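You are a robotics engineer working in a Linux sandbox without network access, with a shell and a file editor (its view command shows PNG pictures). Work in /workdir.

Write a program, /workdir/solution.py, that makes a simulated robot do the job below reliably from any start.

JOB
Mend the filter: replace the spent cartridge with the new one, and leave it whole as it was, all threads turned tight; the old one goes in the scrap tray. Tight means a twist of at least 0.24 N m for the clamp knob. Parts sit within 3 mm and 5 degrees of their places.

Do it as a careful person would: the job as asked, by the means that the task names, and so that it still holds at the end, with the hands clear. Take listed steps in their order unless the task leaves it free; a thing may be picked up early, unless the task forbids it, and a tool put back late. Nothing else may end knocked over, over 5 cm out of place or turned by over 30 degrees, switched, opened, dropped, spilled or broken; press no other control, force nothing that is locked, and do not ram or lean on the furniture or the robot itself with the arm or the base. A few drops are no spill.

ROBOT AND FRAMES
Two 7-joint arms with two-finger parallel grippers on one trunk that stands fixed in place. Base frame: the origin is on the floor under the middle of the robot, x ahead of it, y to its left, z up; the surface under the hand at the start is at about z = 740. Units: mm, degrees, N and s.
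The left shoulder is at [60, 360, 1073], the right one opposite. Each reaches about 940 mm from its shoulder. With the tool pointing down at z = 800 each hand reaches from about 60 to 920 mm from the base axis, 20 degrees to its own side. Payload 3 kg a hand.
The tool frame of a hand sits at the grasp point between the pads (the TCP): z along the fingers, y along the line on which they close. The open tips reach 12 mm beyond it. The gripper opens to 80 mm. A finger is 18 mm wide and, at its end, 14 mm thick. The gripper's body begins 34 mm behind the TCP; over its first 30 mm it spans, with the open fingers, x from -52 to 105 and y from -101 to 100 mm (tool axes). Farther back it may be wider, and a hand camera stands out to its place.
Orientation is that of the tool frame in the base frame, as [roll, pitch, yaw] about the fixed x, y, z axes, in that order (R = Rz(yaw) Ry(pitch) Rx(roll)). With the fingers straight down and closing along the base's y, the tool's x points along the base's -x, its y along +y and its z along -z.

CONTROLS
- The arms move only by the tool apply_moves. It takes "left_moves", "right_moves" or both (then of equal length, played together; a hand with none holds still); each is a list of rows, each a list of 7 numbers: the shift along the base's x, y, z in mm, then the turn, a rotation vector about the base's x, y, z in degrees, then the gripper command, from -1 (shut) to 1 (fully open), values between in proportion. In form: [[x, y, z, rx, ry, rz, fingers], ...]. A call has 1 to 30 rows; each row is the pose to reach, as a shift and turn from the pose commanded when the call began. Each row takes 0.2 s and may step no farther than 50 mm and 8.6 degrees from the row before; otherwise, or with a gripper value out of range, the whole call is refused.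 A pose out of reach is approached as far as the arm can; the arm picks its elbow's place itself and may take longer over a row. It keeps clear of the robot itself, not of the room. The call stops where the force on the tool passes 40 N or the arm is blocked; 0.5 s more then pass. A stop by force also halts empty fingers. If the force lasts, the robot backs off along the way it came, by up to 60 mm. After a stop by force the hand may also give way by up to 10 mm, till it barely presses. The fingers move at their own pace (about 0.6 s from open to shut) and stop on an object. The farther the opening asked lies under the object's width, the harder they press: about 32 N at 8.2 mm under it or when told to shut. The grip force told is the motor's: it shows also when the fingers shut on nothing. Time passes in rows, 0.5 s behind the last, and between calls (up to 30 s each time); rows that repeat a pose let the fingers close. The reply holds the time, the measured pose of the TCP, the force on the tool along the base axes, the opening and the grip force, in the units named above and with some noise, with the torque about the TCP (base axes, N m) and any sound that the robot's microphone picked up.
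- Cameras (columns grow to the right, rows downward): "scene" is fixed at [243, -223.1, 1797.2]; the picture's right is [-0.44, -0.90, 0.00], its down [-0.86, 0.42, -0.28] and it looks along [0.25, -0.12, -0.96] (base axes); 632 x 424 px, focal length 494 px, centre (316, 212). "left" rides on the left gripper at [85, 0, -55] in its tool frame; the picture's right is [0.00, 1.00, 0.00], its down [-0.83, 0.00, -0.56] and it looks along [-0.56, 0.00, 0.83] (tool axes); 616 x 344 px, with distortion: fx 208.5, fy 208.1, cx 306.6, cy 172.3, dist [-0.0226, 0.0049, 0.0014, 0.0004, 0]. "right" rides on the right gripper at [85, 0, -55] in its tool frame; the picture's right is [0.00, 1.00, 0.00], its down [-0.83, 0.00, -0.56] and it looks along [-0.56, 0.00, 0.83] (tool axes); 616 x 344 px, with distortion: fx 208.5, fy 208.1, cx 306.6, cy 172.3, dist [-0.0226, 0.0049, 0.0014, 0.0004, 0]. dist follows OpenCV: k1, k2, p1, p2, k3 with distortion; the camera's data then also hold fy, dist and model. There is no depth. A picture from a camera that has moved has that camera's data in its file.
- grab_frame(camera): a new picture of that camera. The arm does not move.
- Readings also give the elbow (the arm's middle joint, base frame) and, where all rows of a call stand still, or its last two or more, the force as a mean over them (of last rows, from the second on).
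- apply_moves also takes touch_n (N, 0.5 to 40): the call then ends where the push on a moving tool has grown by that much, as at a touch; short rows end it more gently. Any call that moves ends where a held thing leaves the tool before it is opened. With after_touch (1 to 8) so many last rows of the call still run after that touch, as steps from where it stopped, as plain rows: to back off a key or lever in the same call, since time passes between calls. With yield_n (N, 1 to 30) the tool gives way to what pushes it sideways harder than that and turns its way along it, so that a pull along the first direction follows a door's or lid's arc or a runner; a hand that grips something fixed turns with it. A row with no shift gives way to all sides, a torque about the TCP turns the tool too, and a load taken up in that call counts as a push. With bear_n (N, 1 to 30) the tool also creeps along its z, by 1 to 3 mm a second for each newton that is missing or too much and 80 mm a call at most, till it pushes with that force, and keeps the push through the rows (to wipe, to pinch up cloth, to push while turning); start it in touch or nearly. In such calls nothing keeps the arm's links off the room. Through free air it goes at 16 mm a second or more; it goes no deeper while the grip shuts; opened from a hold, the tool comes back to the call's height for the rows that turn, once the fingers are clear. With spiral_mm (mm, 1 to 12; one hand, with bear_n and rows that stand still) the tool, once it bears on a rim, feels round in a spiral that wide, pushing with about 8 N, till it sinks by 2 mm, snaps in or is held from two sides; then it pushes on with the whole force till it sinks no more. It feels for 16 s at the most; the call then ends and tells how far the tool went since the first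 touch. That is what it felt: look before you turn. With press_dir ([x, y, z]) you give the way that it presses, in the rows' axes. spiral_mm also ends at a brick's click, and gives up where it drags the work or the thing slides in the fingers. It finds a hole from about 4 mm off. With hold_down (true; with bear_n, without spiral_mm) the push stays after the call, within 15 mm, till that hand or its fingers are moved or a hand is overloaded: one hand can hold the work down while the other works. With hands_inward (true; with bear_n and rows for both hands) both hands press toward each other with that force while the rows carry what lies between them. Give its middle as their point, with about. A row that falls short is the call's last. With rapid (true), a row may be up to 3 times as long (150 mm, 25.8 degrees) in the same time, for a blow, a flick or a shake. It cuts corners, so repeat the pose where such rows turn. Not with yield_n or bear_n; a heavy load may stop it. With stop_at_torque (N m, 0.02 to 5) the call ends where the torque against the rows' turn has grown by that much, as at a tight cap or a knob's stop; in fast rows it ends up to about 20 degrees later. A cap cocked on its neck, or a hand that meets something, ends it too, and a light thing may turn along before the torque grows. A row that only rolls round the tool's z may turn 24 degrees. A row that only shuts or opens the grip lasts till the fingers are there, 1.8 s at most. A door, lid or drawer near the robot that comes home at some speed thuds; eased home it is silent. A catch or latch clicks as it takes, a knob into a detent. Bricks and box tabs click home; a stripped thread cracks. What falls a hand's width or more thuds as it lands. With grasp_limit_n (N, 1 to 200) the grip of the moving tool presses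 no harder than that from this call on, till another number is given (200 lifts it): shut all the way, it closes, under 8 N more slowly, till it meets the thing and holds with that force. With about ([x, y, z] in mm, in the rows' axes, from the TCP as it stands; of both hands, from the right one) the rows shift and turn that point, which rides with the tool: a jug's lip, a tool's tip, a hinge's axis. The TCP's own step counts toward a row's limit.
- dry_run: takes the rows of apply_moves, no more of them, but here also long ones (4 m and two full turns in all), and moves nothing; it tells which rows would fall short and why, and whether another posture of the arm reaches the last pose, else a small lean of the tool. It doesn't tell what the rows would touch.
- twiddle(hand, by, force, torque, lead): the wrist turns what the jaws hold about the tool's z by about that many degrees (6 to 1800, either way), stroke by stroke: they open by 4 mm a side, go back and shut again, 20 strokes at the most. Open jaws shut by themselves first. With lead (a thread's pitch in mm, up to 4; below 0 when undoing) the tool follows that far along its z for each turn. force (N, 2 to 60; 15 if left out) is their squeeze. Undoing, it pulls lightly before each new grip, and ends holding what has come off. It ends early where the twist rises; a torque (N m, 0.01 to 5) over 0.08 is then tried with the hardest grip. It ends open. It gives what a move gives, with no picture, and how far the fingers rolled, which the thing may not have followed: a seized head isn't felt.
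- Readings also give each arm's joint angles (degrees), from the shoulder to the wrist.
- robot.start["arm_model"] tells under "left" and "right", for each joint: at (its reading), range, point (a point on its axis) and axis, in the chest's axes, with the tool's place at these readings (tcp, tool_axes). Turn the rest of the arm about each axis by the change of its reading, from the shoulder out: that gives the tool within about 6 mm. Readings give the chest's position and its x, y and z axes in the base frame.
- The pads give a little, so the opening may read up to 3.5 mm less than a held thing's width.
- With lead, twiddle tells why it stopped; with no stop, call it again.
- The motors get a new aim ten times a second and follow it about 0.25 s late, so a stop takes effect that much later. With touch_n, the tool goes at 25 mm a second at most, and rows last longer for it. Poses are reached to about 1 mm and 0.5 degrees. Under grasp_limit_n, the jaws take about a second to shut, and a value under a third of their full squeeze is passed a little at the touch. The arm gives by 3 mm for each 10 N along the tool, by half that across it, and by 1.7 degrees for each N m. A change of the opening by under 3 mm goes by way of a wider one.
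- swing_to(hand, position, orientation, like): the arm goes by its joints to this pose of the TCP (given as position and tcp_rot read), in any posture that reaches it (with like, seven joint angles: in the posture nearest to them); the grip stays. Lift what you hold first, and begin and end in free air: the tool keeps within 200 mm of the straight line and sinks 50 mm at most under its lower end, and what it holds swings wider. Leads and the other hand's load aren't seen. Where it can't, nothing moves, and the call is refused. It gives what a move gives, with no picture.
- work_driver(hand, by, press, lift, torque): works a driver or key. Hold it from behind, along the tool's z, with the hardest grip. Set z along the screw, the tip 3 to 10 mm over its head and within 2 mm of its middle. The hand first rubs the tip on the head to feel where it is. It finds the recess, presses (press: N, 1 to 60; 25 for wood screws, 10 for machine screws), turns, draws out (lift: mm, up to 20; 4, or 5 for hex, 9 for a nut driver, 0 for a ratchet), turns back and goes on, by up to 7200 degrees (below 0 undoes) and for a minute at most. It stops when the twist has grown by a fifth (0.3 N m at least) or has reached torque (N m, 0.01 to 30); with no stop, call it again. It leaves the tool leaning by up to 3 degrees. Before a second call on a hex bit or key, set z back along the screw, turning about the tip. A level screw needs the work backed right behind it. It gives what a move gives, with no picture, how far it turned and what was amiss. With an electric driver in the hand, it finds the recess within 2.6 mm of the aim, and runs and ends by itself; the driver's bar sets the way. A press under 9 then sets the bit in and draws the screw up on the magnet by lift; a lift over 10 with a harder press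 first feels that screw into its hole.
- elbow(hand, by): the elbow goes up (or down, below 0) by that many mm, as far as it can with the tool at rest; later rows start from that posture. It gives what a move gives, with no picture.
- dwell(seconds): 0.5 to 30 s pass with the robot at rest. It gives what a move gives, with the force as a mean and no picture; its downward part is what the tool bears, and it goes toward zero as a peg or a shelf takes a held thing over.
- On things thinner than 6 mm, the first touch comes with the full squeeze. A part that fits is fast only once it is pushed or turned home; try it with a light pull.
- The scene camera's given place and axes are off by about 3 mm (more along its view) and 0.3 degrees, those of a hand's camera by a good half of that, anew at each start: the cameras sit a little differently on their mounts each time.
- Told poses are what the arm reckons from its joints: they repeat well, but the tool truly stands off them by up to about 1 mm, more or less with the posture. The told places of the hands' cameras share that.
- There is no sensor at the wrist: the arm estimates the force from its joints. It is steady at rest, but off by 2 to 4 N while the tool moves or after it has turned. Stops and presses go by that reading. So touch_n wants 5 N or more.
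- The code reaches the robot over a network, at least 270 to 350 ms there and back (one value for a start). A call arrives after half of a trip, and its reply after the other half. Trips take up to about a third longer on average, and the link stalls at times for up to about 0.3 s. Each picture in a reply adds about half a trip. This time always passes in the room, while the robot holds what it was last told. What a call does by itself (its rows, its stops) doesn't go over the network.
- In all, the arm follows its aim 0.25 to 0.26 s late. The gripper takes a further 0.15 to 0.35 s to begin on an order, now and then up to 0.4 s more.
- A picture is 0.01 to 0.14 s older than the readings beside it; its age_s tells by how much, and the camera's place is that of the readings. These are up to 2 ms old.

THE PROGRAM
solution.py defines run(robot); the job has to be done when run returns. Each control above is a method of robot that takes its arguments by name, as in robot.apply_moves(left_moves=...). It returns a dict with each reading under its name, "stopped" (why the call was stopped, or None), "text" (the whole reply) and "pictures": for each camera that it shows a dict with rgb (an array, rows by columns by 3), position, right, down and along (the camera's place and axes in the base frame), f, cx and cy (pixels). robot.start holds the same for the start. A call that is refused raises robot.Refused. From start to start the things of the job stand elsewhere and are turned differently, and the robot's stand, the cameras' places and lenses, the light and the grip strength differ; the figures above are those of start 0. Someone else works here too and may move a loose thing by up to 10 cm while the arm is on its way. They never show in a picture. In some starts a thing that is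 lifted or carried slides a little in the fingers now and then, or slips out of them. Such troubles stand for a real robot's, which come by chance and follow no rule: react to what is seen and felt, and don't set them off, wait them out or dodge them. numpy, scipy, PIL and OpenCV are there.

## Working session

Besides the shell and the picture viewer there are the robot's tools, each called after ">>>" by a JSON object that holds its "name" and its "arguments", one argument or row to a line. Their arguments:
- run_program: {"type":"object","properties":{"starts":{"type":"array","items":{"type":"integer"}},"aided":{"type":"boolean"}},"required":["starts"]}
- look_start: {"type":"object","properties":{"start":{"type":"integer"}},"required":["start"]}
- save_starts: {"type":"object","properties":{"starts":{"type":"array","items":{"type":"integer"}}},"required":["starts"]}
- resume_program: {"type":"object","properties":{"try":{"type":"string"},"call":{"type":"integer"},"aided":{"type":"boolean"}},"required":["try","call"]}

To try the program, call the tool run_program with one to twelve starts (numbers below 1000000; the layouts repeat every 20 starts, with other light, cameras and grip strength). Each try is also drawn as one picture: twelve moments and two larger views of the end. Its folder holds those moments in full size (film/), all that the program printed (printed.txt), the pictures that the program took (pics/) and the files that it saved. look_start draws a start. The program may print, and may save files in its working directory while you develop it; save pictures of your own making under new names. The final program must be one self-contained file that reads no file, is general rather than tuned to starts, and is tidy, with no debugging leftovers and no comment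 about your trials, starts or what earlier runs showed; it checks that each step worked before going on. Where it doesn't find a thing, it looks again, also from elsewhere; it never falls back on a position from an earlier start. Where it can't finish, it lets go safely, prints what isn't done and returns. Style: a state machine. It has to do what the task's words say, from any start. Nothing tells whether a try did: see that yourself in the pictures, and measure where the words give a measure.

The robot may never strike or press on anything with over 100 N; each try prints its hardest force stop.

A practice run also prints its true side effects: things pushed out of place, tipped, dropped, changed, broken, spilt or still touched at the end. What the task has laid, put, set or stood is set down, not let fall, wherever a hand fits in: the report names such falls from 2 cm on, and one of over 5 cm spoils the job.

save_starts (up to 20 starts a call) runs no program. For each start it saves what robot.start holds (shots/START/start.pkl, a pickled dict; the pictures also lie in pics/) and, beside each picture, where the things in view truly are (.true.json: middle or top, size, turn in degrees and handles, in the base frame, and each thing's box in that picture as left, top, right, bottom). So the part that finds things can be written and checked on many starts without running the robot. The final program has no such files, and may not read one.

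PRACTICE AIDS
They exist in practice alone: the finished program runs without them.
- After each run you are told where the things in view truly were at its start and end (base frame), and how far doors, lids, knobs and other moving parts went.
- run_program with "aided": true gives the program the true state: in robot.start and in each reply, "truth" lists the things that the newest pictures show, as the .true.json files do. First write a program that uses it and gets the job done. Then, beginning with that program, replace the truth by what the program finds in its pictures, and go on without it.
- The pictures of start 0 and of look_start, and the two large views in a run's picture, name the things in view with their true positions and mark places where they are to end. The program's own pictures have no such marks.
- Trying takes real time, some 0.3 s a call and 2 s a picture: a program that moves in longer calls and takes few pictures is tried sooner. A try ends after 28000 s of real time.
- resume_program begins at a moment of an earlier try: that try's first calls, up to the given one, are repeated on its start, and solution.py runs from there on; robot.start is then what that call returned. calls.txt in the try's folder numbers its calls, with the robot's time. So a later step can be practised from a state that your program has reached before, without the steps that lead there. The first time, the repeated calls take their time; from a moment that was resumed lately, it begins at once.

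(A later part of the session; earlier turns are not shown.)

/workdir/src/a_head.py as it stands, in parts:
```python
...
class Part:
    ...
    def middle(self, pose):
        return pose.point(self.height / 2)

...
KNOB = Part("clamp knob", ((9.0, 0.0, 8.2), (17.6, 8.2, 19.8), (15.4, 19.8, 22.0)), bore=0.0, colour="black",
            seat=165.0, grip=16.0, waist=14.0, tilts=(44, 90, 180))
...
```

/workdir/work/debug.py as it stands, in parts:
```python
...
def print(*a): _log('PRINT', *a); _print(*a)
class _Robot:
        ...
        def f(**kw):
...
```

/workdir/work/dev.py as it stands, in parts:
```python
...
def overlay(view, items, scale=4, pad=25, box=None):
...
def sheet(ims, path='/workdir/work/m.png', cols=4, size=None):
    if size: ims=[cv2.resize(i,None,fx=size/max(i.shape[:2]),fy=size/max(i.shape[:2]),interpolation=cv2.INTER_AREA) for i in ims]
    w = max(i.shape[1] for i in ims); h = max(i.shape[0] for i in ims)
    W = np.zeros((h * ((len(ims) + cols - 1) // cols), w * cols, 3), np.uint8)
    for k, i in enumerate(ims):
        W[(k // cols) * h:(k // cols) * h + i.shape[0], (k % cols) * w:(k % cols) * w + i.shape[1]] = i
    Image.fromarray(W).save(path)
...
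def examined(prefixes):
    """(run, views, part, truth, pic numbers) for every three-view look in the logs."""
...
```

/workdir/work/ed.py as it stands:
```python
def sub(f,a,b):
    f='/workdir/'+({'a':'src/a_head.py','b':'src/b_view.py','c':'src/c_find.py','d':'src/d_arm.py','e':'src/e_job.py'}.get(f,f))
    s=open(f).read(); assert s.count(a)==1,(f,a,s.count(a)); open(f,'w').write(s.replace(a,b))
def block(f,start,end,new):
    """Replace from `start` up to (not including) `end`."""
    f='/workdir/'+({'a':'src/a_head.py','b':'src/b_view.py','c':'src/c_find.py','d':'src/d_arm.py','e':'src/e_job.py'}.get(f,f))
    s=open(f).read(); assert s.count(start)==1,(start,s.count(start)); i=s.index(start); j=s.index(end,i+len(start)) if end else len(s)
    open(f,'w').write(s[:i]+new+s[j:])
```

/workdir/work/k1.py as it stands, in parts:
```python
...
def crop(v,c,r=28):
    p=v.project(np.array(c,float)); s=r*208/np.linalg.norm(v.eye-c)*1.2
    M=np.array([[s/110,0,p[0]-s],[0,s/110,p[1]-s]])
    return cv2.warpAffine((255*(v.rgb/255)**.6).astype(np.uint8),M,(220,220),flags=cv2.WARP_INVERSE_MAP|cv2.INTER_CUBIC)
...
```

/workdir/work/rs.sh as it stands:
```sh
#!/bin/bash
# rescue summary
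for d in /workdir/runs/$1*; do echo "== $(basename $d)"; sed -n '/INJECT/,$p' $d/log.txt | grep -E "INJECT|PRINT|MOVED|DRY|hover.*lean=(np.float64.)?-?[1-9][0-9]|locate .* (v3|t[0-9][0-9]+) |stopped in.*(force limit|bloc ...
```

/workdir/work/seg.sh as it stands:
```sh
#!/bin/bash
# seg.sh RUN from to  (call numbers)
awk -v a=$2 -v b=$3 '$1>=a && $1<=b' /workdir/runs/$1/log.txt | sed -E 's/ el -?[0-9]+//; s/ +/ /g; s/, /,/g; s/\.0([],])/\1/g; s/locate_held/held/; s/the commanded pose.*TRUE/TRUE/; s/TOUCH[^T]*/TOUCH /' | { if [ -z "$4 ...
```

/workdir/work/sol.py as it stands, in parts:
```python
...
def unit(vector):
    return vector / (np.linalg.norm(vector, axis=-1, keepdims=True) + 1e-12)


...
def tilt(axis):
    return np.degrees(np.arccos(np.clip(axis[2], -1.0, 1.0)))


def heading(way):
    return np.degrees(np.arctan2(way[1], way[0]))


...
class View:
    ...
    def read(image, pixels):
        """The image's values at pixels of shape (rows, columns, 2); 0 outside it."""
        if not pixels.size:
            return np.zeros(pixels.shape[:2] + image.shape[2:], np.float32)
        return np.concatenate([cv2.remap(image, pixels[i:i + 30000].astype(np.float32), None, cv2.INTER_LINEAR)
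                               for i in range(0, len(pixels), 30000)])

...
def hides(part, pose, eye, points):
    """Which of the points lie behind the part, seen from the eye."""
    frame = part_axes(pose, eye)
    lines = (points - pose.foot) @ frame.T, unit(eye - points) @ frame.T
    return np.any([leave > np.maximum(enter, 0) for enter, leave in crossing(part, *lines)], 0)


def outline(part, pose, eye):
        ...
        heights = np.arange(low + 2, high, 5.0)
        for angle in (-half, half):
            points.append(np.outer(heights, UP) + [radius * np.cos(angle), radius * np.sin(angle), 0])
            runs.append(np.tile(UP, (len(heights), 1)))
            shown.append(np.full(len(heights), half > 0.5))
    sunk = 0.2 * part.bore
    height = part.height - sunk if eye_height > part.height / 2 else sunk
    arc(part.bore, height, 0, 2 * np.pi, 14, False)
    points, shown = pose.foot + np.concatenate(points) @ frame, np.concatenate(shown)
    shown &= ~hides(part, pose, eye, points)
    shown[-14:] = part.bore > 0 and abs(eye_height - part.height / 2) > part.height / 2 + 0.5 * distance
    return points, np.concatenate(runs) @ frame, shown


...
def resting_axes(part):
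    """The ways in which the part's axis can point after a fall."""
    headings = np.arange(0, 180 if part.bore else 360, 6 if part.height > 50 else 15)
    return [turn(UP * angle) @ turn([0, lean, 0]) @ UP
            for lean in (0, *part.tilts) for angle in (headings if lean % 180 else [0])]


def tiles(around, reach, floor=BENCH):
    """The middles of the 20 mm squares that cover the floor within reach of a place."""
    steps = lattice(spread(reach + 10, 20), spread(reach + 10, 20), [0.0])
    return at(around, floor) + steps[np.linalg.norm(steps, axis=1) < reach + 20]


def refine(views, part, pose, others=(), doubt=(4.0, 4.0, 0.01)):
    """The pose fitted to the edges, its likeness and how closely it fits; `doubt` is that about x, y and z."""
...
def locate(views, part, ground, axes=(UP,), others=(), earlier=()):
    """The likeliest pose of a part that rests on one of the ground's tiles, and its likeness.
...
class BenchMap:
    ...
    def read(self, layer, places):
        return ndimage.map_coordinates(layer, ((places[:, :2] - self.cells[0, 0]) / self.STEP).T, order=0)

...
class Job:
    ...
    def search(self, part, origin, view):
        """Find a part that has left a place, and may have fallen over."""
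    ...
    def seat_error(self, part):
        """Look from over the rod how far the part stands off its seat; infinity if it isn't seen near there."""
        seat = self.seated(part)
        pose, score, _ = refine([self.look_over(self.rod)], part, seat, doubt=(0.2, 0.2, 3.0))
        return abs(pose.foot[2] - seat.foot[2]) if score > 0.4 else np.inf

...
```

>>> {"name": "run_program", "arguments": {
  "starts": [26,27,28,29,30,31],
  "aided": true
}}

```text
start 26: the program ran to its end; ended at 476 s after 180 calls; force stops 0; side effects: none; picture: runs/017_start26/film.png
truly, at the start (base frame, mm): new cartridge middle [557.0, -36.0, 790.0], turned -136.0 degrees; filter housing middle [590.0, -185.0, 837.0], turned -90.0 degrees; clamp knob middle [590.0, -185.0, 916.0], turned -90.0 degrees; scrap tray top [564.0, -371.0, 744.0], turned 65.0 degrees; tap bonnet middle [660.0, 114.0, 755.0], turned 90.0 degrees; brass collar middle [595.0, 114.0, 746.0], turned 90.0 degrees; seal ring middle [530.0, 114.0, 744.0], turned 90.0 degrees; tap bonnet middle [660.0, 172.0, 755.0], turned 90.0 degrees; brass collar middle [595.0, 172.0, 746.0], turned 90.0 degrees; ball washer middle [465.0, 114.0, 745.0], turned 90.0 degrees; seal ring middle [530.0, 172.0, 744.0], turned 90.0 degrees; tap bonnet middle [660.0, 230.0, 755.0], turned 90.0 degrees; ball washer middle [465.0, 172.0, 745.0], turned 90.0 degrees; brass collar middle [595.0, 230.0, 746.0], turned 90.0 degrees; drip grille middle [752.0, 147.0, 751.0], turned -90.0 degrees
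truly, at the end (base frame, mm): new cartridge middle [557.0, -36.0, 790.0], turned -136.0 degrees; filter housing middle [590.0, -185.0, 837.0], turned -90.0 degrees; clamp knob middle [720.0, -373.0, 757.0], turned 151.0 degrees; scrap tray top [564.0, -371.0, 744.0], turned 65.0 degrees; scrap tray middle [564.0, -371.0, 757.0], turned -115.0 degrees; water filter leaflet middle [893.0, -340.0, 873.0], turned -92.0 degrees
the clamp knob slipped out of the fingers
the clamp knob cannot be taken from above
the fingers did not get hold of the clamp knob
the clamp knob cannot be taken from above
the fingers did not get hold of the clamp knob
the clamp knob cannot be taken from above
the fingers did not get hold of the clamp knob
the clamp knob cannot be taken from above
the fingers did not get hold of the clamp knob
the clamp knob cannot be taken from above
the fingers did not get hold of the clamp knob
cannot go on: the fingers did not get hold of the clamp knob
not done: clamp knob to the bench; housing to the bench; pressure disc to the bench; spent cartridge to the tray; new cartridge to the rod; pressure disc to the rod; housing to the rod; clamp knob to the rod

start 27: the program ran to its end; ended at 915 s after 416 calls; force stops 0; side effects: none; picture: runs/017_start27/film.png
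truly, at the start (base frame, mm): new cartridge middle [549.0, -16.0, 790.0], turned 49.0 degrees; filter housing middle [540.0, -135.0, 837.0], turned -90.0 degrees; clamp knob middle [540.0, -135.0, 916.0], turned -90.0 degrees; scrap tray top [488.0, -291.0, 744.0], turned 111.0 degrees; water filter leaflet middle [731.0, -277.0, 873.0], turned -95.0 degrees; scrap tray middle [488.0, -291.0, 757.0], turned -69.0 degrees; ball washer middle [415.0, 164.0, 745.0], turned 90.0 degrees
truly, at the end (base frame, mm): new cartridge middle [539.0, -135.0, 828.0], turned 18.0 degrees; filter housing middle [541.0, -135.0, 837.0], turned -83.0 degrees; clamp knob middle [540.0, -135.0, 916.0], turned -139.0 degrees; spent cartridge middle [488.0, -294.0, 794.0], turned -90.0 degrees; scrap tray top [488.0, -291.0, 744.0], turned 111.0 degrees; scrap tray middle [488.0, -291.0, 757.0], turned -69.0 degrees; water filter leaflet middle [731.0, -277.0, 873.0], turned -95.0 degrees
the housing slipped out of the fingers
the pressure disc slipped out of the fingers
the pressure disc cannot be taken from above
the housing slipped out of the fingers
the clamp knob slipped out of the fingers
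the clamp knob cannot be taken from above
tightening the clamp knob
done

start 28: the program ran to its end; ended at 461 s after 172 calls; force stops 0; side effects: none; picture: runs/017_start28/film.png
truly, at the start (base frame, mm): new cartridge middle [580.0, 46.0, 790.0], turned 145.0 degrees; filter housing middle [540.0, -135.0, 837.0], turned -90.0 degrees; clamp knob middle [540.0, -135.0, 916.0], turned -90.0 degrees; scrap tray top [483.0, -313.0, 744.0], turned 101.0 degrees
truly, at the end (base frame, mm): new cartridge middle [580.0, 46.0, 790.0], turned 145.0 degrees; pressure disc middle [540.0, -135.0, 884.0], turned -90.0 degrees; filter housing middle [437.0, -18.0, 769.0], turned 150.0 degrees; clamp knob middle [488.0, 103.0, 751.0], turned 129.0 degrees; spent cartridge middle [540.0, -135.0, 828.0], turned -90.0 degrees; scrap tray top [483.0, -313.0, 744.0], turned 101.0 degrees; ball washer middle [415.0, 164.0, 745.0], turned 90.0 degrees; seal ring middle [480.0, 164.0, 744.0], turned 90.0 degrees; scrap tray middle [483.0, -313.0, 757.0], turned -79.0 degrees; brass collar middle [545.0, 164.0, 746.0], turned 90.0 degrees; water filter leaflet middle [721.0, -253.0, 873.0], turned -100.0 degrees; ball washer middle [415.0, 222.0, 745.0], turned 90.0 degrees; tap bonnet middle [610.0, 164.0, 755.0], turned 90.0 degrees
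the clamp knob slipped out of the fingers
the housing slipped out of the fingers
the housing cannot be taken from above
the housing cannot be taken from above
the arm was stopped in free air
the arm was stopped in free air
the arm was stopped in free air
cannot go on: the arm was stopped in free air
not done: housing to the bench; pressure disc to the bench; spent cartridge to the tray; new cartridge to the rod; pressure disc to the rod; housing to the rod; clamp knob to the rod
the arm was stopped in free air
cannot go on: the arm was stopped in free air

start 29: the program ran to its end; ended at 283 s after 127 calls; force stops 3, the hardest at 60 N; side effects: none; picture: runs/017_start29/film.png
truly, at the start (base frame, mm): new cartridge middle [495.0, -268.0, 790.0], turned -75.0 degrees; filter housing middle [540.0, -385.0, 837.0], turned -90.0 degrees; clamp knob middle [540.0, -385.0, 916.0], turned -90.0 degrees; scrap tray top [477.0, -543.0, 744.0], turned 85.0 degrees; tap bonnet middle [610.0, -28.0, 755.0], turned 90.0 degrees; tap bonnet middle [610.0, 30.0, 755.0], turned 90.0 degrees; brass collar middle [545.0, -28.0, 746.0], turned 90.0 degrees; brass collar middle [545.0, 30.0, 746.0], turned 90.0 degrees; tap bonnet middle [610.0, -86.0, 755.0], turned 90.0 degrees; brass collar middle [545.0, -86.0, 746.0], turned 90.0 degrees; seal ring middle [480.0, -28.0, 744.0], turned 90.0 degrees; seal ring middle [480.0, 30.0, 744.0], turned 90.0 degrees; seal ring middle [480.0, -86.0, 744.0], turned 90.0 degrees; ball washer middle [415.0, -28.0, 745.0], turned 90.0 degrees; ball washer middle [415.0, 30.0, 745.0], turned 90.0 degrees; scrap tray middle [477.0, -543.0, 757.0], turned -95.0 degrees
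truly, at the end (base frame, mm): new cartridge middle [495.0, -268.0, 790.0], turned -75.0 degrees; pressure disc middle [540.0, -385.0, 885.0], turned -93.0 degrees; filter housing middle [551.0, -429.0, 930.0], turned -91.0 degrees; clamp knob middle [580.0, -185.0, 751.0], turned 162.0 degrees; spent cartridge middle [540.0, -383.0, 829.0], turned -90.0 degrees; scrap tray top [477.0, -543.0, 744.0], turned 85.0 degrees; water filter leaflet middle [748.0, -498.0, 873.0], turned -79.0 degrees; scrap tray middle [477.0, -543.0, 757.0], turned -95.0 degrees; blue badge middle [460.0, 495.0, 785.0], turned -90.0 degrees
the clamp knob slipped out of the fingers
the housing slipped out of the fingers
the arm was stopped in free air
the arm was stopped in free air
the arm was stopped in free air
cannot go on: the arm was stopped in free air
not done: housing to the bench; pressure disc to the bench; spent cartridge to the tray; new cartridge to the rod; pressure disc to the rod; housing to the rod; clamp knob to the rod

start 30: the program ran to its end; ended at 265 s after 124 calls; force stops 0; side effects: filter housing on the floor; picture: runs/017_start30/film.png
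truly, at the start (base frame, mm): new cartridge middle [676.0, -84.0, 790.0], turned -67.0 degrees; filter housing middle [590.0, -185.0, 837.0], turned -90.0 degrees; clamp knob middle [590.0, -185.0, 916.0], turned -90.0 degrees; scrap tray top [587.0, -398.0, 744.0], turned 96.0 degrees; ball washer middle [465.0, 114.0, 745.0], turned 90.0 degrees; seal ring middle [530.0, 114.0, 744.0], turned 90.0 degrees; brass collar middle [595.0, 114.0, 746.0], turned 90.0 degrees; ball washer middle [465.0, 172.0, 745.0], turned 90.0 degrees; seal ring middle [530.0, 172.0, 744.0], turned 90.0 degrees; tap bonnet middle [660.0, 114.0, 755.0], turned 90.0 degrees; brass collar middle [595.0, 172.0, 746.0], turned 90.0 degrees
truly, at the end (base frame, mm): new cartridge middle [676.0, -84.0, 790.0], turned -67.0 degrees; pressure disc middle [590.0, -185.0, 884.0], turned -90.0 degrees; filter housing middle [-354.0, -446.0, 29.0], turned 55.0 degrees; clamp knob middle [519.0, -49.0, 751.0], turned -7.0 degrees; spent cartridge middle [590.0, -185.0, 828.0], turned -90.0 degrees; scrap tray top [587.0, -398.0, 744.0], turned 96.0 degrees; ball washer middle [465.0, 114.0, 745.0], turned 90.0 degrees; seal ring middle [530.0, 114.0, 744.0], turned 90.0 degrees; ball washer middle [465.0, 172.0, 745.0], turned 90.0 degrees; seal ring middle [530.0, 172.0, 744.0], turned 90.0 degrees; brass collar middle [595.0, 114.0, 746.0], turned 90.0 degrees; brass collar middle [595.0, 172.0, 746.0], turned 90.0 degrees; ball washer middle [465.0, 230.0, 745.0], turned 90.0 degrees; seal ring middle [530.0, 230.0, 744.0], turned 90.0 degrees; tap bonnet middle [660.0, 114.0, 755.0], turned 90.0 degrees; tap bonnet middle [660.0, 172.0, 755.0], turned 90.0 degrees
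the clamp knob slipped out of the fingers
the housing slipped out of the fingers
cannot go on: the housing is not to be seen
not done: housing to the bench; pressure disc to the bench; spent cartridge to the tray; new cartridge to the rod; pressure disc to the rod; housing to the rod; clamp knob to the rod

start 31: the program ran to its end; ended at 572 s after 211 calls; force stops 0; side effects: filter housing on the floor; picture: runs/017_start31/film.png
truly, at the start (base frame, mm): new cartridge middle [612.0, -85.0, 790.0], turned -118.0 degrees; filter housing middle [640.0, -235.0, 837.0], turned -90.0 degrees; clamp knob middle [640.0, -235.0, 916.0], turned -90.0 degrees; scrap tray top [569.0, -392.0, 744.0], turned 125.0 degrees; ball washer middle [515.0, 64.0, 745.0], turned 90.0 degrees; seal ring middle [580.0, 64.0, 744.0], turned 90.0 degrees; ball washer middle [515.0, 122.0, 745.0], turned 90.0 degrees; seal ring middle [580.0, 122.0, 744.0], turned 90.0 degrees; brass collar middle [645.0, 64.0, 746.0], turned 90.0 degrees; ball washer middle [515.0, 180.0, 745.0], turned 90.0 degrees; brass collar middle [645.0, 122.0, 746.0], turned 90.0 degrees; seal ring middle [580.0, 180.0, 744.0], turned 90.0 degrees; tap bonnet middle [710.0, 64.0, 755.0], turned 90.0 degrees; tap bonnet middle [710.0, 122.0, 755.0], turned 90.0 degrees; brass collar middle [645.0, 180.0, 746.0], turned 90.0 degrees; scrap tray middle [569.0, -392.0, 757.0], turned -55.0 degrees
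truly, at the end (base frame, mm): new cartridge middle [618.0, -80.0, 790.0], turned -121.0 degrees; pressure disc middle [640.0, -235.0, 884.0], turned -90.0 degrees; filter housing middle [-35.0, -330.0, 29.0], turned -67.0 degrees; clamp knob middle [520.0, -147.0, 751.0], turned 37.0 degrees; spent cartridge middle [640.0, -235.0, 828.0], turned -90.0 degrees; scrap tray top [569.0, -392.0, 744.0], turned 125.0 degrees; ball washer middle [515.0, 64.0, 745.0], turned 90.0 degrees; seal ring middle [580.0, 64.0, 744.0], turned 90.0 degrees; ball washer middle [515.0, 122.0, 745.0], turned 90.0 degrees; seal ring middle [580.0, 122.0, 744.0], turned 90.0 degrees; brass collar middle [645.0, 64.0, 746.0], turned 90.0 degrees; brass collar middle [645.0, 122.0, 746.0], turned 90.0 degrees; ball washer middle [515.0, 180.0, 745.0], turned 90.0 degrees; seal ring middle [580.0, 180.0, 744.0], turned 90.0 degrees; tap bonnet middle [710.0, 64.0, 755.0], turned 90.0 degrees; tap bonnet middle [710.0, 122.0, 755.0], turned 90.0 degrees
the clamp knob slipped out of the fingers
the clamp knob cannot be taken from above
the clamp knob cannot be taken from above
the housing slipped out of the fingers
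the arm was stopped in free air
cannot go on: the housing is not to be seen
not done: housing to the bench; pressure disc to the bench; spent cartridge to the tray; new cartridge to the rod; pressure disc to the rod; housing to the rod; clamp knob to the rod
```

```bash
cd /workdir && cat > work/drops.py <<'EOF'
import sys,glob,re
for pre in sys.argv[1:]:
  for d in sorted(glob.glob(f'/workdir/runs/{pre}*')):
    L=open(d+'/log.txt').read().split('\n'); rod=None
    for i,l in enumerate(L):
        m=re.search(r'CAL \[(.*?)\]',l)
        if m: rod=[float(x) for x in m[1].split()]
        if 'STATE recover' in l:
            pos=[re.search(r' r (\[.*?\])',x)[1] for x in L[:i] if ' mv ' in x and ' r [' in x][-1]
            p=eval(pos)
            st=[x for x in L[:i] if 'STATE' in x][-1]; t0=[x for x in L[:i] if 'STATE lift' in x][-1].split()[1]
            nxt=[x for x in L[i:] if 'locate' in x and 'TRUE' in x or 'seat_error' in x][:1]
            out=re.search(r'(TRUE.*|seat_error.*)',nxt[0])[1] if nxt else ''
            m=re.search(r'TRUE (\[.*?\])',out)
            if m: q=eval(m[1]); out='rel %d %d z %d '%(q[0]-rod[0],q[1]-rod[1],q[2])+out[out.index('tilt'):]
            print(d.split('/')[-1],' '.join(st.split()[3:]),'after %.1fs'%(float(l.split()[1])-float(t0)),'at rel %d %d z %d'%(p[0]-rod[0],p[1]-rod[1],p[2]),'->',out)
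EOF
python3 work/drops.py 016 017; awk '/STATE lift/{t=$2; s=$0} /STATE (check_standing|check_seat|start_thread)/{print s, "held", $2-t}' runs/016_start2[134]/log.txt | sed -E 's/ +/ /g' | cut -d' ' -f5- | paste -sd';'; n=$(grep "STATE lift ('housing', 'bench')" runs/016_start21/log.txt | awk '{print $1}'); W=110 work/seg.sh 016_start21 $n $((n+11))
```

```text
016_start20 fit ('new cartridge', 'rod') after 2.8s at rel -99 72 z 1007 -> rel -97 70 z 790 tilt 0 cpu 49
016_start20 fit ('new cartridge', 'rod') after 7.5s at rel 0 0 z 1028 -> seat_error 0.2860587180988432
016_start22 carry_to_bench ('clamp knob', 'bench') after 6.7s at rel -32 61 z 961 -> rel -3 236 z 751 tilt 0 cpu 48
017_start26 carry_to_bench ('clamp knob', 'bench') after 7.3s at rel 3 -5 z 960 -> seat_error inf
017_start27 carry_to_bench ('housing', 'bench') after 10.0s at rel -120 71 z 1061 -> rel -121 70 z 807 tilt 0 cpu 16
017_start27 carry_to_bench ('pressure disc', 'bench') after 10.5s at rel -24 -249 z 959 -> rel -25 -250 z 746 tilt 0 
017_start27 fit ('housing', 'rod') after 8.6s at rel 0 0 z 1060 -> seat_error 0.0760049537351506
017_start27 fit ('clamp knob', 'rod') after 8.4s at rel 0 0 z 961 -> seat_error inf
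017_start28 carry_to_bench ('clamp knob', 'bench') after 12.9s at rel -94 109 z 961 -> rel -93 106 z 751 tilt 0 cpu 14
017_start28 carry_to_bench ('housing', 'bench') after 9.4s at rel -108 -6 z 1061 -> rel -105 78 z 769 tilt 90 cpu 12
017_start29 carry_to_bench ('clamp knob', 'bench') after 11.2s at rel 36 182 z 962 -> rel 32 172 z 751 tilt 0 cpu 8
017_start29 carry_to_bench ('housing', 'bench') after 9.3s at rel 14 -62 z 1061 -> rel 8 -45 z 930 tilt 44 cpu 14
017_start30 carry_to_bench ('clamp knob', 'bench') after 8.0s at rel -3 5 z 960 -> seat_error 0.5598042224384017
017_start30 carry_to_bench ('housing', 'bench') after 9.5s at rel -111 -81 z 1061 -> rel -943 -261 z 29 tilt 90 cpu 3
017_start31 carry_to_bench ('clamp knob', 'bench') after 8.2s at rel -21 14 z 961 -> rel -120 153 z 757 tilt 90 cpu 18
017_start31 carry_to_bench ('housing', 'bench') after 9.0s at rel -108 -36 z 1061 -> rel -675 -96 z 29 tilt 90 cpu 2
lift ('clamp knob', 'bench') held 28.4;lift ('housing', 'bench') held 23.7;('pressure disc', 'bench') held 22.6;('spent cartridge', 'tray') held 21.9;('new cartridge', 'rod') held 20.7;('pressure disc', 'rod') held 15.4;('housing', 'rod') held 20.7;('clamp knob', 'rod') held 10.8;lift ('clamp knob', 'bench') held 29.7;lift ('housing', 'bench') held 21.7;('pressure disc', 'bench') held 22.5;('spent cartridge', 'tray') held 21.7;('new cartridge', 'rod') held 20.5;('pressure disc', 'rod') held 16.5;('housing', 'rod') held 21.2;('clamp knob', 'rod') held 12.4;lift ('clamp knob', 'bench') held 26.1;lift ('housing', 'bench') held 23.8;('pressure disc', 'bench') held 22.8;('spent cartridge', 'tray') held 21.4;('new cartridge', 'rod') held 20.4;('pressure disc', 'rod') held 15;('housing', 'rod') held 23.4;('clamp knob', 'rod') held 10.5
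 91 192.0 mv 1 r [539.3,-134.9,885.7] [-179.9,0.2,179.8] F [1.2,1.6,-0.9] gap 59.2 42.2 
 91 192.0 STATE lift ('housing','bench')
 92 192.0 pic #10 
 93 196.1 mv 14 r [539.4,-135.4,1061] [-179.9,-0.2,179.8] F [2.3,0,-1.8] gap 59.2 42.3 TRUE [540,-135,1013] fo
 93 196.1 STATE carry_to_bench ('housing','bench')
 93 196.1 free_spot [ 419.39 -143.08 740. ]
 94 198.2 mv 5 r [419.4,-143.7,1060] [-180,0,179.9] F [2.3,3,-1.5] gap 59.2 41.9 TRUE [420,-144,1012] foot 944
 95 198.2 pic #11 
 95 198.2 held housing foot [ 0. 0. 115.7] swing 0.0 roll 0.0 same 1 centre [ 419.91 -143.61 1012.01] TRUE [42
 95 198.2 locate_tray (array([ 440.24,-306.15]),5) [([440,-306,744],92.0)] 
 95 198.2 locate new cartridge v1 t1 -> [460.68 -20.09 790. ] tilt 0 hd 0 0.74 TRUE [461,-20,790] foot 740.0 t
 95 198.2 locate clamp knob v1 t1 -> [594.05 30.79 751. ] tilt 0 hd 0 0.86 TRUE [596,32,751] foot 740.0 tilt 0
 95 198.2 STATE set_down ('housing','bench')
 96 200.1 mv 1 r [419.9,-142.4,1061] [-180,0.1,179.8] F [0.8,3.2,-1.7] gap 59.2 42.1 TRUE [421,-142,1013] foot
 97 201.1 mv 1 r [419.7,-142.5,1060.7] [-180,0,179.8] F [0.6,3,-1.8] gap 59.2 42.2 TRUE [421,-143,1013] foot 9
 97 201.1 hover Stance(place=array([ 419.39,-143.08,855.7 ]),yaw=np.float64(0.0),lean=np.float64(0.0),room=np.
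 98 208.0 mv 30 r [419.3,-143.3,915.1] [-180,0,179.8] F [0.2,-3.1,-0.1] gap 59.2 41.9 TRUE [420,-143,867] foot
 99 209.4 mv 3 r [419.1,-143.1,899.9] [-180,0,179.8] F [-0.3,1.2,0.3] gap 59.2 42.3 TRUE [420,-143,852] foot 7
100 211.6 mv 7 r [419.5,-142.8,865.8] [-180,0.1,179.8] F [1,-0.6,-1.6] gap 59.2 41.8 TRUE [420,-143,818] foot 
101 214.2 mv 8 r [419.8,-142.5,855.2] [-180,0,179.8] F [0.3,-0.1,0] gap 59.2 41.8 stopped in row 8 TOUCH TRUE 
102 215.7 mv 1 r [419.9,-143.5,855.2] [-179.9,0,179.8] F [0,0.5,-0.4] gap 74.2 0.0 
102 215.7 STATE check_standing ('housing','bench')
```

```bash
cd /workdir && for n in $(grep "did not get hold" runs/017_start26/log.txt | head -4 | awk '{print $1}'); do W=250 work/seg.sh 017_start26 $((n-4)) $((n)) q | grep -v STATE | tail -5; done; echo; n=$(grep "stopped in free" runs/017_start28/log.txt | head -1| awk '{print $1}'); W=250 work/rs.sh 017_start28 30 | tail -14;  W=250 work/seg.sh 017_start28 $((n-3)) $((n+1)) q; echo;  n=$(grep "stopped in free" runs/017_start31/log.txt | head -1| awk '{print $1}'); W=250 work/seg.sh 017_start31 $((n-2)) $((n+1)) q
```

```text
 99 230.9 mv 8 r [731.5,-353,761.2] [180,-15.7,-29] F [1.6,-4,-1.3] gap 50.5 0.0 q [-4,45,4,105,-32,19,-123] 
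100 233.0 mv 1 r [731.4,-353.2,761.1] [180,-15.7,-29] F [2,-4,-1.5] gap 21.8 32.5 q [-4,45,4,105,-32,19,-123] 
100 233.0 MOVED clamp knob [ 734. -350. 757.] -> [ 733. -354. 757.] 90
101 234.6 mv 1 r [731.4,-353.2,761] [180,-15.7,-29] F [2.2,-4,-1.6] gap 50.8 0.0 q [-4,45,4,105,-32,19,-123] 
101 234.6 PRINT the fingers did not get hold of the clamp knob
119 296.6 mv 8 r [730.3,-358.3,760.7] [179.9,15.9,147.2] F [-1.7,-0.7,1] gap 50.8 0.1 q [5,45,-5,106,-18,17,51] 
120 298.2 mv 1 r [730.2,-358.5,760.8] [179.8,15.9,147.2] F [-1.6,-0.7,0.6] gap 21.8 31.7 q [5,45,-5,106,-18,17,51] 
120 298.2 MOVED clamp knob [ 733. -354. 757.] -> [ 730. -358. 757.] 90
121 299.8 mv 1 r [730.2,-358.5,760.8] [179.9,15.9,147.2] F [-1.4,-0.5,-0.1] gap 50.8 0.0 q [5,45,-5,106,-18,17,51] 
121 299.8 PRINT the fingers did not get hold of the clamp knob
137 349.8 mv 8 r [728.8,-363.5,761.8] [-179.9,0,160.9] F [-0.5,-0.2,2] gap 50.8 0.2 q [-1,47,1,97,-1,36,19] 
138 351.4 mv 1 r [728.9,-363.5,761.9] [-179.9,0,160.9] F [-0.4,0,1.7] gap 21.8 32.0 q [-1,47,1,97,-1,36,19] 
138 351.4 MOVED clamp knob [ 729. -358. 757.] -> [ 726. -363. 757.] 89
139 353.0 mv 1 r [728.9,-363.5,761.9] [-179.9,0,160.9] F [-0.6,-0.1,1.8] gap 49.8 0.0 q [-1,47,1,97,-1,36,19] 
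139 353.0 PRINT the fingers did not get hold of the clamp knob
156 405.6 mv 8 r [724.8,-369.1,761.3] [-180,-15.9,-28.1] F [-0.5,-0.9,-0.1] gap 49.8 0.0 q [-6,44,4,107,-33,17,-124] 
157 407.0 mv 1 r [724.7,-369,761.4] [-179.9,-15.9,-28.1] F [-0.6,-0.6,0.2] gap 21.8 32.1 q [-6,44,4,107,-33,17,-124] 
157 407.0 MOVED clamp knob [ 726. -363. 757.] -> [ 723. -369. 757.] 89
158 408.6 mv 1 r [724.7,-369,761.4] [-179.9,-15.9,-28.1] F [-0.9,-0.8,-0.3] gap 49.8 0.0 q [-6,44,4,107,-33,17,-124] 
158 408.6 PRINT the fingers did not get hold of the clamp knob

151 399.1 DRY every row is in reach
152 401.9 hover (place=([408.3, 65.8, 774.0]), yaw=(-15.6), lean=-32, room=(25.0), righting=np.True_)
160 426.7 mv 23 r [414.0, -51.6, 1095.5] [-180.0, 0.0, -127.9] F [3.2, 0.5, 0.6] gap 59.0 42.5 the right forearm leant on something, up to 42 N | stops so far: 1 | stopped in row 14 (right hand): the arm was blocked (forearm on something outside); th
160 426.7 PRINT the arm was stopped in free air
162 430.1 mv 11 r [412.9, -53.0, 1112.9] [-179.7, -0.4, -125.4] F [3.1, -0.8, 1.2] gap 59.0 42.8 the right forearm leant on something, up to 51 N | hardest press of base, trunk or arm so far: 50 N | stops so far: 2 | stopped in row 3 (right hand): th
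162 430.1 PRINT the arm was stopped in free air
164 432.7 mv 10 r [412.9, -60.2, 1128.4] [-179.7, -0.6, -120.7] F [2.2, 1.7, 1.8] gap 59.0 42.6 the right forearm leant on something, up to 22 N | hardest press of base, trunk or arm so far: 50 N | stops so far: 3 | stopped in row 4 (right hand): the
164 432.7 PRINT the arm was stopped in free air
164 432.7 PRINT cannot go on: the arm was stopped in free air
164 432.7 PRINT not done: housing to the bench; pressure disc to the bench; spent cartridge to the tray; new cartridge to the rod; pressure disc to the rod; housing to the rod; clamp knob to the rod
165 434.4 mv 9 r [412.4, -62.3, 1124.5] [-179.2, -1.1, -118.2] F [1.4, 0.8, 1.4] gap 59.0 43.3 the right forearm leant on something, up to 41 N | hardest press of base, trunk or arm so far: 50 N | stops so far: 4 | stopped in row 3 (right hand): the 
165 434.4 PRINT the arm was stopped in free air
165 434.4 PRINT cannot go on: the arm was stopped in free air
169 454.0 MOVED filter housing [428. -35. 801.] -> [437. -18. 769.] 90
157 416.3 pic #28 
157 416.3 STATE carry_to_bench ('housing','bench')
157 416.3 free_spot [ 420.04 -143.1 740. ]
158 420.6 mv 13 r [408.4,65.1,1119] [179.9,31.9,164.4] F [1.9,0.4,-2] gap 59.0 42.8 q [110,-9,-48,122,-43,63,96] TRUE [448,55,1114] foot 1073.0 tilt 90
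159 423.0 mv 7 r [408.2,65.6,1118.6] [180,0,164.5] F [1.3,0.6,-2.2] gap 59.0 42.4 q [114,-3,-62,113,-3,68,68] TRUE [439,57,1093] foot 1022.0 tilt 58
160 426.7 mv 23 r [414,-51.6,1095.5] [-180,0,-127.9] F [3.2,0.5,0.6] gap 59.0 42.5 q [110,-32,-60,129,-30,71,12] the right forearm leant on something,up to 42 N | stops so far: 1 | stopped in row 14 (right hand): the arm was blocked (forearm on somet
160 426.7 PRINT the arm was stopped in free air
161 427.9 mv 1 r [414.9,-50.9,1115.8] [179.9,0,-127.8] F [2.8,-0.1,-0.3] gap 59.0 42.9 q [109,-33,-59,127,-29,74,12] the right forearm leant on something,up to 20 N | stops so far: 1 TRUE [434,-25,1090] foot 1019.0 tilt 58

204 557.4 pic #41 
204 557.4 locate housing v3 t9 -> None 0.00 TRUE [-35,-330,29] foot -10.0 tilt 90 
204 557.4 examine False
205 559.3 mv 1 r [701,-478.5,957.3] [-180,-0.1,-179.6] F [-1,-0.4,-0.4] gap 74.2 0.2 q [120,-42,-120,100,-40,63,13] the right forearm leant on something,up to 35 N | hardest press of base,trunk or arm so far: 35 N 
206 560.5 mv 21 r [700.4,-477.3,959] [-180,-0.1,-179.6] F [-0.3,-1.3,-0.4] gap 74.2 0.0 q [120,-42,-119,100,-40,63,13] the right forearm leant on something,up to 40 N | hardest press of base,trunk or arm so far: 39 N | stops so far: 1 | stopped in ro
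206 560.5 PRINT the arm was stopped in free air
207 561.6 mv 1 r [700.4,-476.7,960.4] [179.9,-0.1,-179.7] F [-0.9,-1.2,-1] gap 74.2 0.0 q [120,-42,-119,100,-40,64,13] the right forearm leant on something,up to 21 N | hardest press of base,trunk or arm so far: 39 N | stops so far: 2 | stopped in ro
```

```bash
cd /workdir && python3 -c "
from PIL import Image
ims=[Image.open(f'runs/017_start{s}/film.png').crop((0,600,1280,1000)) for s in (26,28,29)]
W=Image.new('RGB',(1280,1200))
for i,m in enumerate(ims): W.paste(m,(0,400*i))
W.save('work/m.png')"
```

```text
(no output)
```

View /workdir/work/m.png

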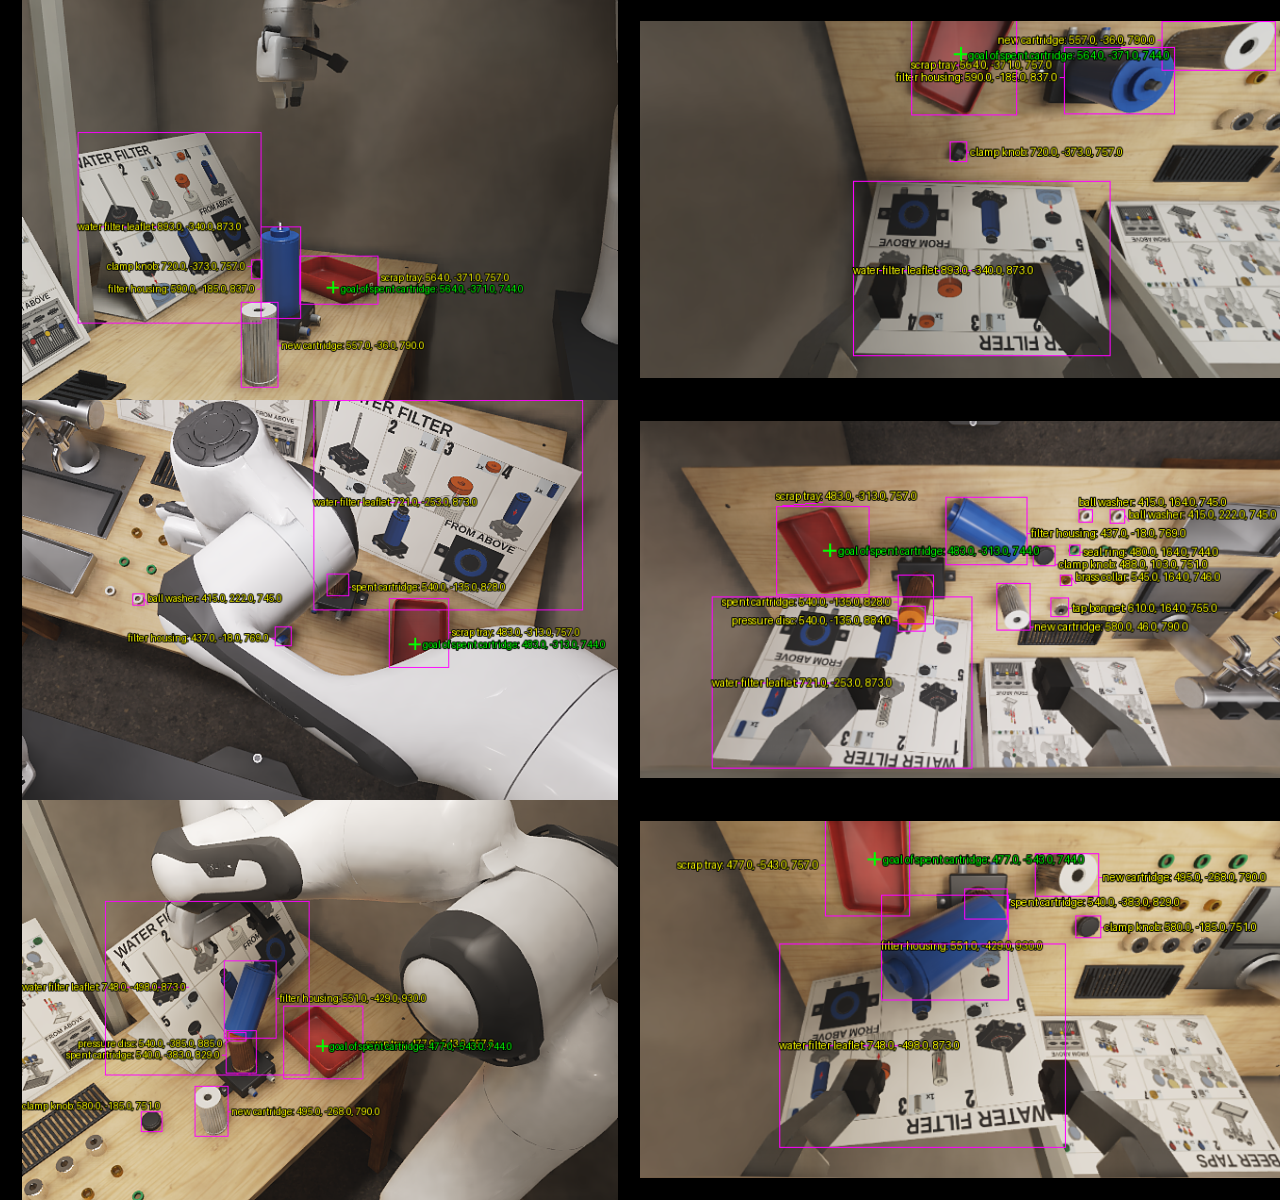

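```bash
cd /workdir && grep "locate clamp knob v3" runs/017_start26/log.txt runs/017_start27/log.txt runs/017_start31/log.txt | cut -c1-170; python3 - <<'EOF'
import re,glob,numpy as np
for d in sorted(glob.glob('/workdir/runs/01[67]*')):
    R=[]
    for l in open(d+'/log.txt'):
        m=re.search(r' mv \S+ r (\[.*?\]).* q (\[.*?\]) el (-?\d+)',l)
        if m:
            p=eval(m[1]);q=eval(m[2]); b=np.degrees(np.arctan2(p[1]+360,p[0]-60)); R.append([q[0]-0.35*b,q[0],q[2],q[4],int(m[3])])
    R=np.array(R); print(d[-11:],R.min(0).round(),R.max(0).round(), re.search(r'CAL (\[.*?\])',open(d+'/log.txt').read())[1])
EOF
cd work; cat > v3.py <<'EOF'
from dev import *
ims=[]
for n,(run,views,part,t,ks) in enumerate(examined(['017_start26'])):
    if n>1: break
    print(t)
    for lean in (0,44,90,180):
        pose,score=locate(views,part,tiles(t['centre'],5),[a for a in resting_axes(part) if round(tilt(a))==lean])
        if pose: print(lean,part.middle(pose),heading(pose.axis),refine(views,part,pose)[1:])
        if lean in (44,90) and n==0: ims+=[overlay(v,[(part,pose)],scale=6,pad=10) for v in views]
sheet(ims,cols=3)
EOF
python3 v3.py
```

```text
runs/017_start26/log.txt: 91 200.9   locate clamp knob v3 t9 -> [ 734.49 -354.73  754.24] tilt 44 hd 151 0.81 TRUE [734.0, -350.0, 757.0] foot 733.0 tilt 90 cpu 6
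runs/017_start26/log.txt:112 273.0   locate clamp knob v3 t9 -> [ 732.45 -359.49  754.24] tilt 44 hd 148 0.80 TRUE [733.0, -354.0, 757.0] foot 733.0 tilt 90 cpu 4
runs/017_start26/log.txt:132 328.5   locate clamp knob v3 t9 -> [ 730.01 -363.23  754.24] tilt 44 hd 162 0.81 TRUE [729.0, -358.0, 757.0] foot 733.0 tilt 90 cpu 6
runs/017_start26/log.txt:149 375.3   locate clamp knob v3 t9 -> [ 726.9  -369.81  754.24] tilt 44 hd 152 0.73 TRUE [726.0, -363.0, 757.0] foot 733.0 tilt 90 cpu 7
runs/017_start26/log.txt:169 444.8   locate clamp knob v3 t9 -> [ 722.76 -374.54  754.24] tilt 44 hd 151 0.79 TRUE [723.0, -369.0, 757.0] foot 733.0 tilt 90 cpu 6
runs/017_start27/log.txt:321 657.5   locate clamp knob v3 t9 -> [424.59 123.9  754.24] tilt 44 hd -72 0.78 TRUE [424.0, 124.0, 754.0] foot 729.0 tilt 46 cpu 8
runs/017_start27/log.txt:348 739.3   locate clamp knob v3 t9 -> [437.57 -15.54 751.  ] tilt 0 hd 0 0.80 TRUE [437.0, -15.0, 751.0] foot 740.0 tilt 0 cpu 4
runs/017_start31/log.txt: 88 195.4   locate clamp knob v3 t9 -> [ 667.98 -228.6   751.  ] tilt 0 hd 0 0.28 TRUE [520.0, -81.0, 757.0] foot 733.0 tilt 90 cpu 6
runs/017_start31/log.txt: 96 227.7   locate clamp knob v3 t9 -> [520.08 -79.96 757.6 ] tilt 90 hd -88 0.68 TRUE [520.0, -81.0, 757.0] foot 733.0 tilt 90 cpu 4
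runs/017_start31/log.txt:128 349.7   locate clamp knob v3 t9 -> [487.58 -47.36 757.6 ] tilt 90 hd 105 0.70 TRUE [488.0, -48.0, 757.0] foot 733.0 tilt 90 cpu 4
runs/017_start31/log.txt:158 449.2   locate clamp knob v3 t9 -> [ 504.51 -241.98  751.  ] tilt 0 hd 0 0.81 TRUE [504.0, -242.0, 751.0] foot 740.0 tilt 0 cpu 4
016_start20 [ -10.  -22.  -22.   -7. -451.] [   7.   14.   21.   20. -300.] [ 539.17 -335.12]
016_start21 [ -15.   -6.   -4.  -11. -380.] [  24.   41.   31.    4. -182.] [ 539.39 -135.08]
016_start22 [ -25.  -16.    6.  -33. -366.] [  14.   30.   41.    9. -199.] [ 540.06 -134.42]
016_start23 [  -8.   -3.  -11.  -15. -384.] [  18.   34.   39.   14. -218.] [ 439.73 -135.35]
016_start24 [ -25.  -31.   -2.  -38. -392.] [  12.   27.   40.   16. -257.] [ 489.87 -183.99]
016_start25 [ -21.  -20.   -4.  -14. -368.] [  15.   26.   40.   15. -239.] [ 540.35 -234.32]
017_start26 [ -23.  -19.   -5.  -33. -388.] [  16.   22.   35.    2. -308.] [ 590.45 -184.88]
017_start27 [ -21.  -12.  -10.  -27. -390.] [  19.   36.   37.    9. -197.] [ 540.14 -135.47]
017_start28 [ -21.  -12. -118.  -54. -464.] [ 138.  152.   48.   11. -112.] [ 540.04 -135.1 ]
017_start29 [ -12.  -18.   -4.  -12. -371.] [   7.   16.   21.   12. -297.] [ 540.1 -384.8]
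017_start30 [ -31.  -25.   -1.  -21. -374.] [   6.   17.   44.   10. -266.] [ 589.88 -184.26]
017_start31 [ -32.  -28. -134.  -69. -534.] [148. 162.  46.  50. -55.] [ 640.23 -234.  ]
{'name': 'clamp knob', 'centre': [734.0, -350.0, 757.0], 'size': [36.0, 34.0, 22.0], 'yaw': 146.0, 'tilt': 90, 'foot_top_z': [733.0, 782.0]}
0 [ 734.97 -353.37  751.  ] 0.0 (np.float64(0.7271793437512064), np.float64(0.46234279154990865))
44 [ 734.88 -354.28  754.24] 163.30070287559545 (np.float64(0.8213486476245158), np.float64(0.4940558556111186))
90 [ 734.54 -350.17  757.6 ] -125.98427964275308 (np.float64(0.6318572655146799), np.float64(0.5116997999996544))
180 [ 739.14 -351.63  751.  ] 0.0 (np.float64(0.6071407785027115), np.float64(0.36434443193575106))
{'name': 'clamp knob', 'centre': [733.0, -354.0, 757.0], 'size': [36.0, 34.0, 22.0], 'yaw': 151.0, 'tilt': 90, 'foot_top_z': [733.0, 782.0]}
0 [ 733.46 -358.26  751.  ] 0.0 (np.float64(0.7318126214880083), np.float64(0.4622883309324972))
44 [ 732.49 -359.47  754.24] 147.5243219934371 (np.float64(0.7984347217305431), np.float64(0.523652920964709))
90 [ 732.85 -354.75  757.6 ] -120.57596453035057 (np.float64(0.6256376501700918), np.float64(0.5016420238529831))
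180 [ 736.99 -358.45  751.  ] 0.0 (np.float64(0.6222334467499808), np.float64(0.3237693182811349))
```

View /workdir/work/m.png

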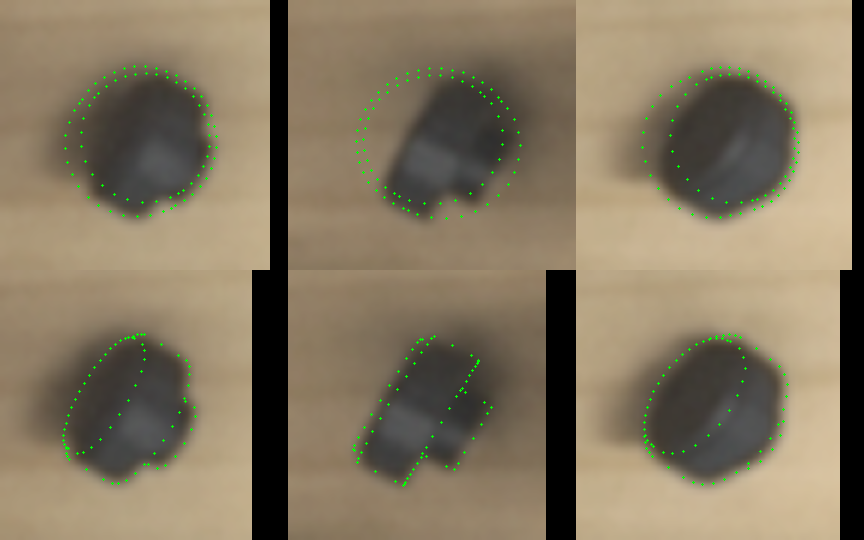

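```bash
cd /workdir/work && cat > e18.py <<'EOF'
from ed import *
sub('b','''    points, shown = pose.foot + np.concatenate(points) @ frame, np.concatenate(shown)
    shown &= ~hides(part, pose, eye, points)
''','''    points, runs = pose.foot + np.concatenate(points) @ frame, np.concatenate(runs) @ frame
    shown = np.concatenate(shown) & ~hides(part, pose, eye, points)
    if part.colour == "black" and np.linalg.norm(eye - pose.foot) > 200:    # from afar only its silhouette shows
        behind, aside = 2 * points - eye, 1.5 * unit(np.cross(runs, eye - points))
        shown &= ~(hides(part, pose, eye, behind + aside) & hides(part, pose, eye, behind - aside))
''')
sub('b','return points, np.concatenate(runs) @ frame, shown','return points, runs, shown')
EOF
python3 e18.py; cat > v4.py <<'EOF'
from dev import *
seen=set()
for run,views,part,t,ks in examined(sys.argv[1:]):
    if part!=KNOB or not t or np.linalg.norm(views[0].hand[0][:2]+[50,0]-t['centre'][:2])>160: continue
    key=(run,tuple(np.round(np.array(t['centre'])/4)))
    if key in seen: continue
    seen.add(key); out=[]
    for lean in (0,44,90,180):
        pose,score=locate(views,part,tiles(t['centre'],0),[a for a in resting_axes(part) if round(tilt(a))==lean])
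        if pose: _,s,sh=refine(views,part,pose); out.append((round(s*sh*sh,2),lean,round(s,2)))
    out.sort(reverse=True)
    print(run,t['tilt'],'OK ' if abs(out[0][1]-t['tilt'])<8 else 'BAD',' '.join('%d:%.2f(%.2f)'%(l,m,s) for m,l,s in out[:3]),flush=True)
EOF
python3 -c "import dev"; python3 v4.py 012 013 014 016 > v1.out & python3 v4.py 015 017 > v2.out; wait; cat v1.out v2.out
```

```text
013_start1 0 OK  0:0.53(0.89) 44:0.43(0.85) 180:0.16(0.80)
013_start17 90 OK  90:0.46(0.81) 44:0.09(0.57) 0:0.09(0.56)
013_start17 90 OK  90:0.39(0.77) 44:0.18(0.73) 0:0.07(0.56)
013_start17 90 OK  90:0.42(0.79) 44:0.17(0.73) 180:0.06(0.48)
013_start18 180 OK  180:0.67(0.89) 0:0.40(0.88) 44:0.39(0.85)
013_start18 180 OK  180:0.74(0.89) 0:0.22(0.81) 44:0.21(0.72)
013_start18 180 OK  180:0.74(0.89) 0:0.22(0.80) 44:0.20(0.71)
013_start19 180 OK  180:0.74(0.89) 0:0.19(0.77) 44:0.17(0.70)
015_start1 180 OK  180:0.67(0.89) 0:0.21(0.79) 44:0.17(0.77)
015_start1 90 OK  90:0.41(0.79) 44:0.22(0.73) 0:0.09(0.60)
015_start1 0 OK  0:0.56(0.89) 44:0.44(0.89) 180:0.17(0.81)
015_start17 90 OK  90:0.36(0.76) 44:0.07(0.55) 0:0.05(0.51)
015_start17 90 OK  90:0.56(0.84) 0:0.18(0.70) 44:0.13(0.59)
015_start18 180 OK  180:0.79(0.90) 44:0.38(0.88) 0:0.37(0.87)
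015_start18 180 OK  180:0.74(0.89) 0:0.19(0.73) 44:0.15(0.75)
015_start19 90 OK  90:0.55(0.87) 44:0.32(0.81) 0:0.28(0.80)
015_start19 90 OK  90:0.40(0.78) 44:0.11(0.58) 0:0.07(0.56)
015_start19 0 OK  0:0.55(0.86) 44:0.44(0.84) 180:0.18(0.79)
017_start26 90 BAD 44:0.29(0.84) 90:0.28(0.73) 0:0.21(0.80)
017_start26 90 BAD 44:0.28(0.83) 0:0.23(0.82) 90:0.20(0.77)
017_start26 90 BAD 44:0.28(0.81) 0:0.24(0.81) 90:0.23(0.79)
017_start26 90 BAD 44:0.20(0.74) 0:0.15(0.72) 180:0.14(0.68)
017_start26 90 BAD 44:0.28(0.82) 0:0.20(0.79) 90:0.18(0.76)
017_start27 46 OK  44:0.61(0.89) 0:0.23(0.79) 180:0.14(0.75)
017_start27 0 OK  0:0.61(0.89) 44:0.48(0.87) 180:0.20(0.81)
017_start28 0 OK  0:0.66(0.90) 44:0.50(0.88) 180:0.24(0.85)
017_start29 0 OK  0:0.60(0.89) 44:0.50(0.87) 180:0.22(0.79)
017_start31 90 OK  90:0.38(0.81) 44:0.27(0.81) 0:0.19(0.84)
017_start31 90 OK  90:0.44(0.79) 44:0.22(0.80) 0:0.14(0.72)
017_start31 0 OK  0:0.62(0.89) 44:0.43(0.87) 180:0.23(0.86)Traceback (most recent call last):
  File "/workdir/work/v4.py", line 3, in <module>
    for run,views,part,t,ks in examined(sys.argv[1:]):
                               ~~~~~~~~^^^^^^^^^^^^^^
  File "/workdir/work/dev.py", line 87, in examined
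    V=runviews(os.path.basename(d)+'/'); T=json.load(open(d+'/truths.json')); k=0
  File "/workdir/work/dev.py", line 57, in runviews
    if m: out[int(m[1])] = (files[int(m[1]) - 1], hand, err)
                            ~~~~~^^^^^^^^^^^^^^^
IndexError: list index out of range
```

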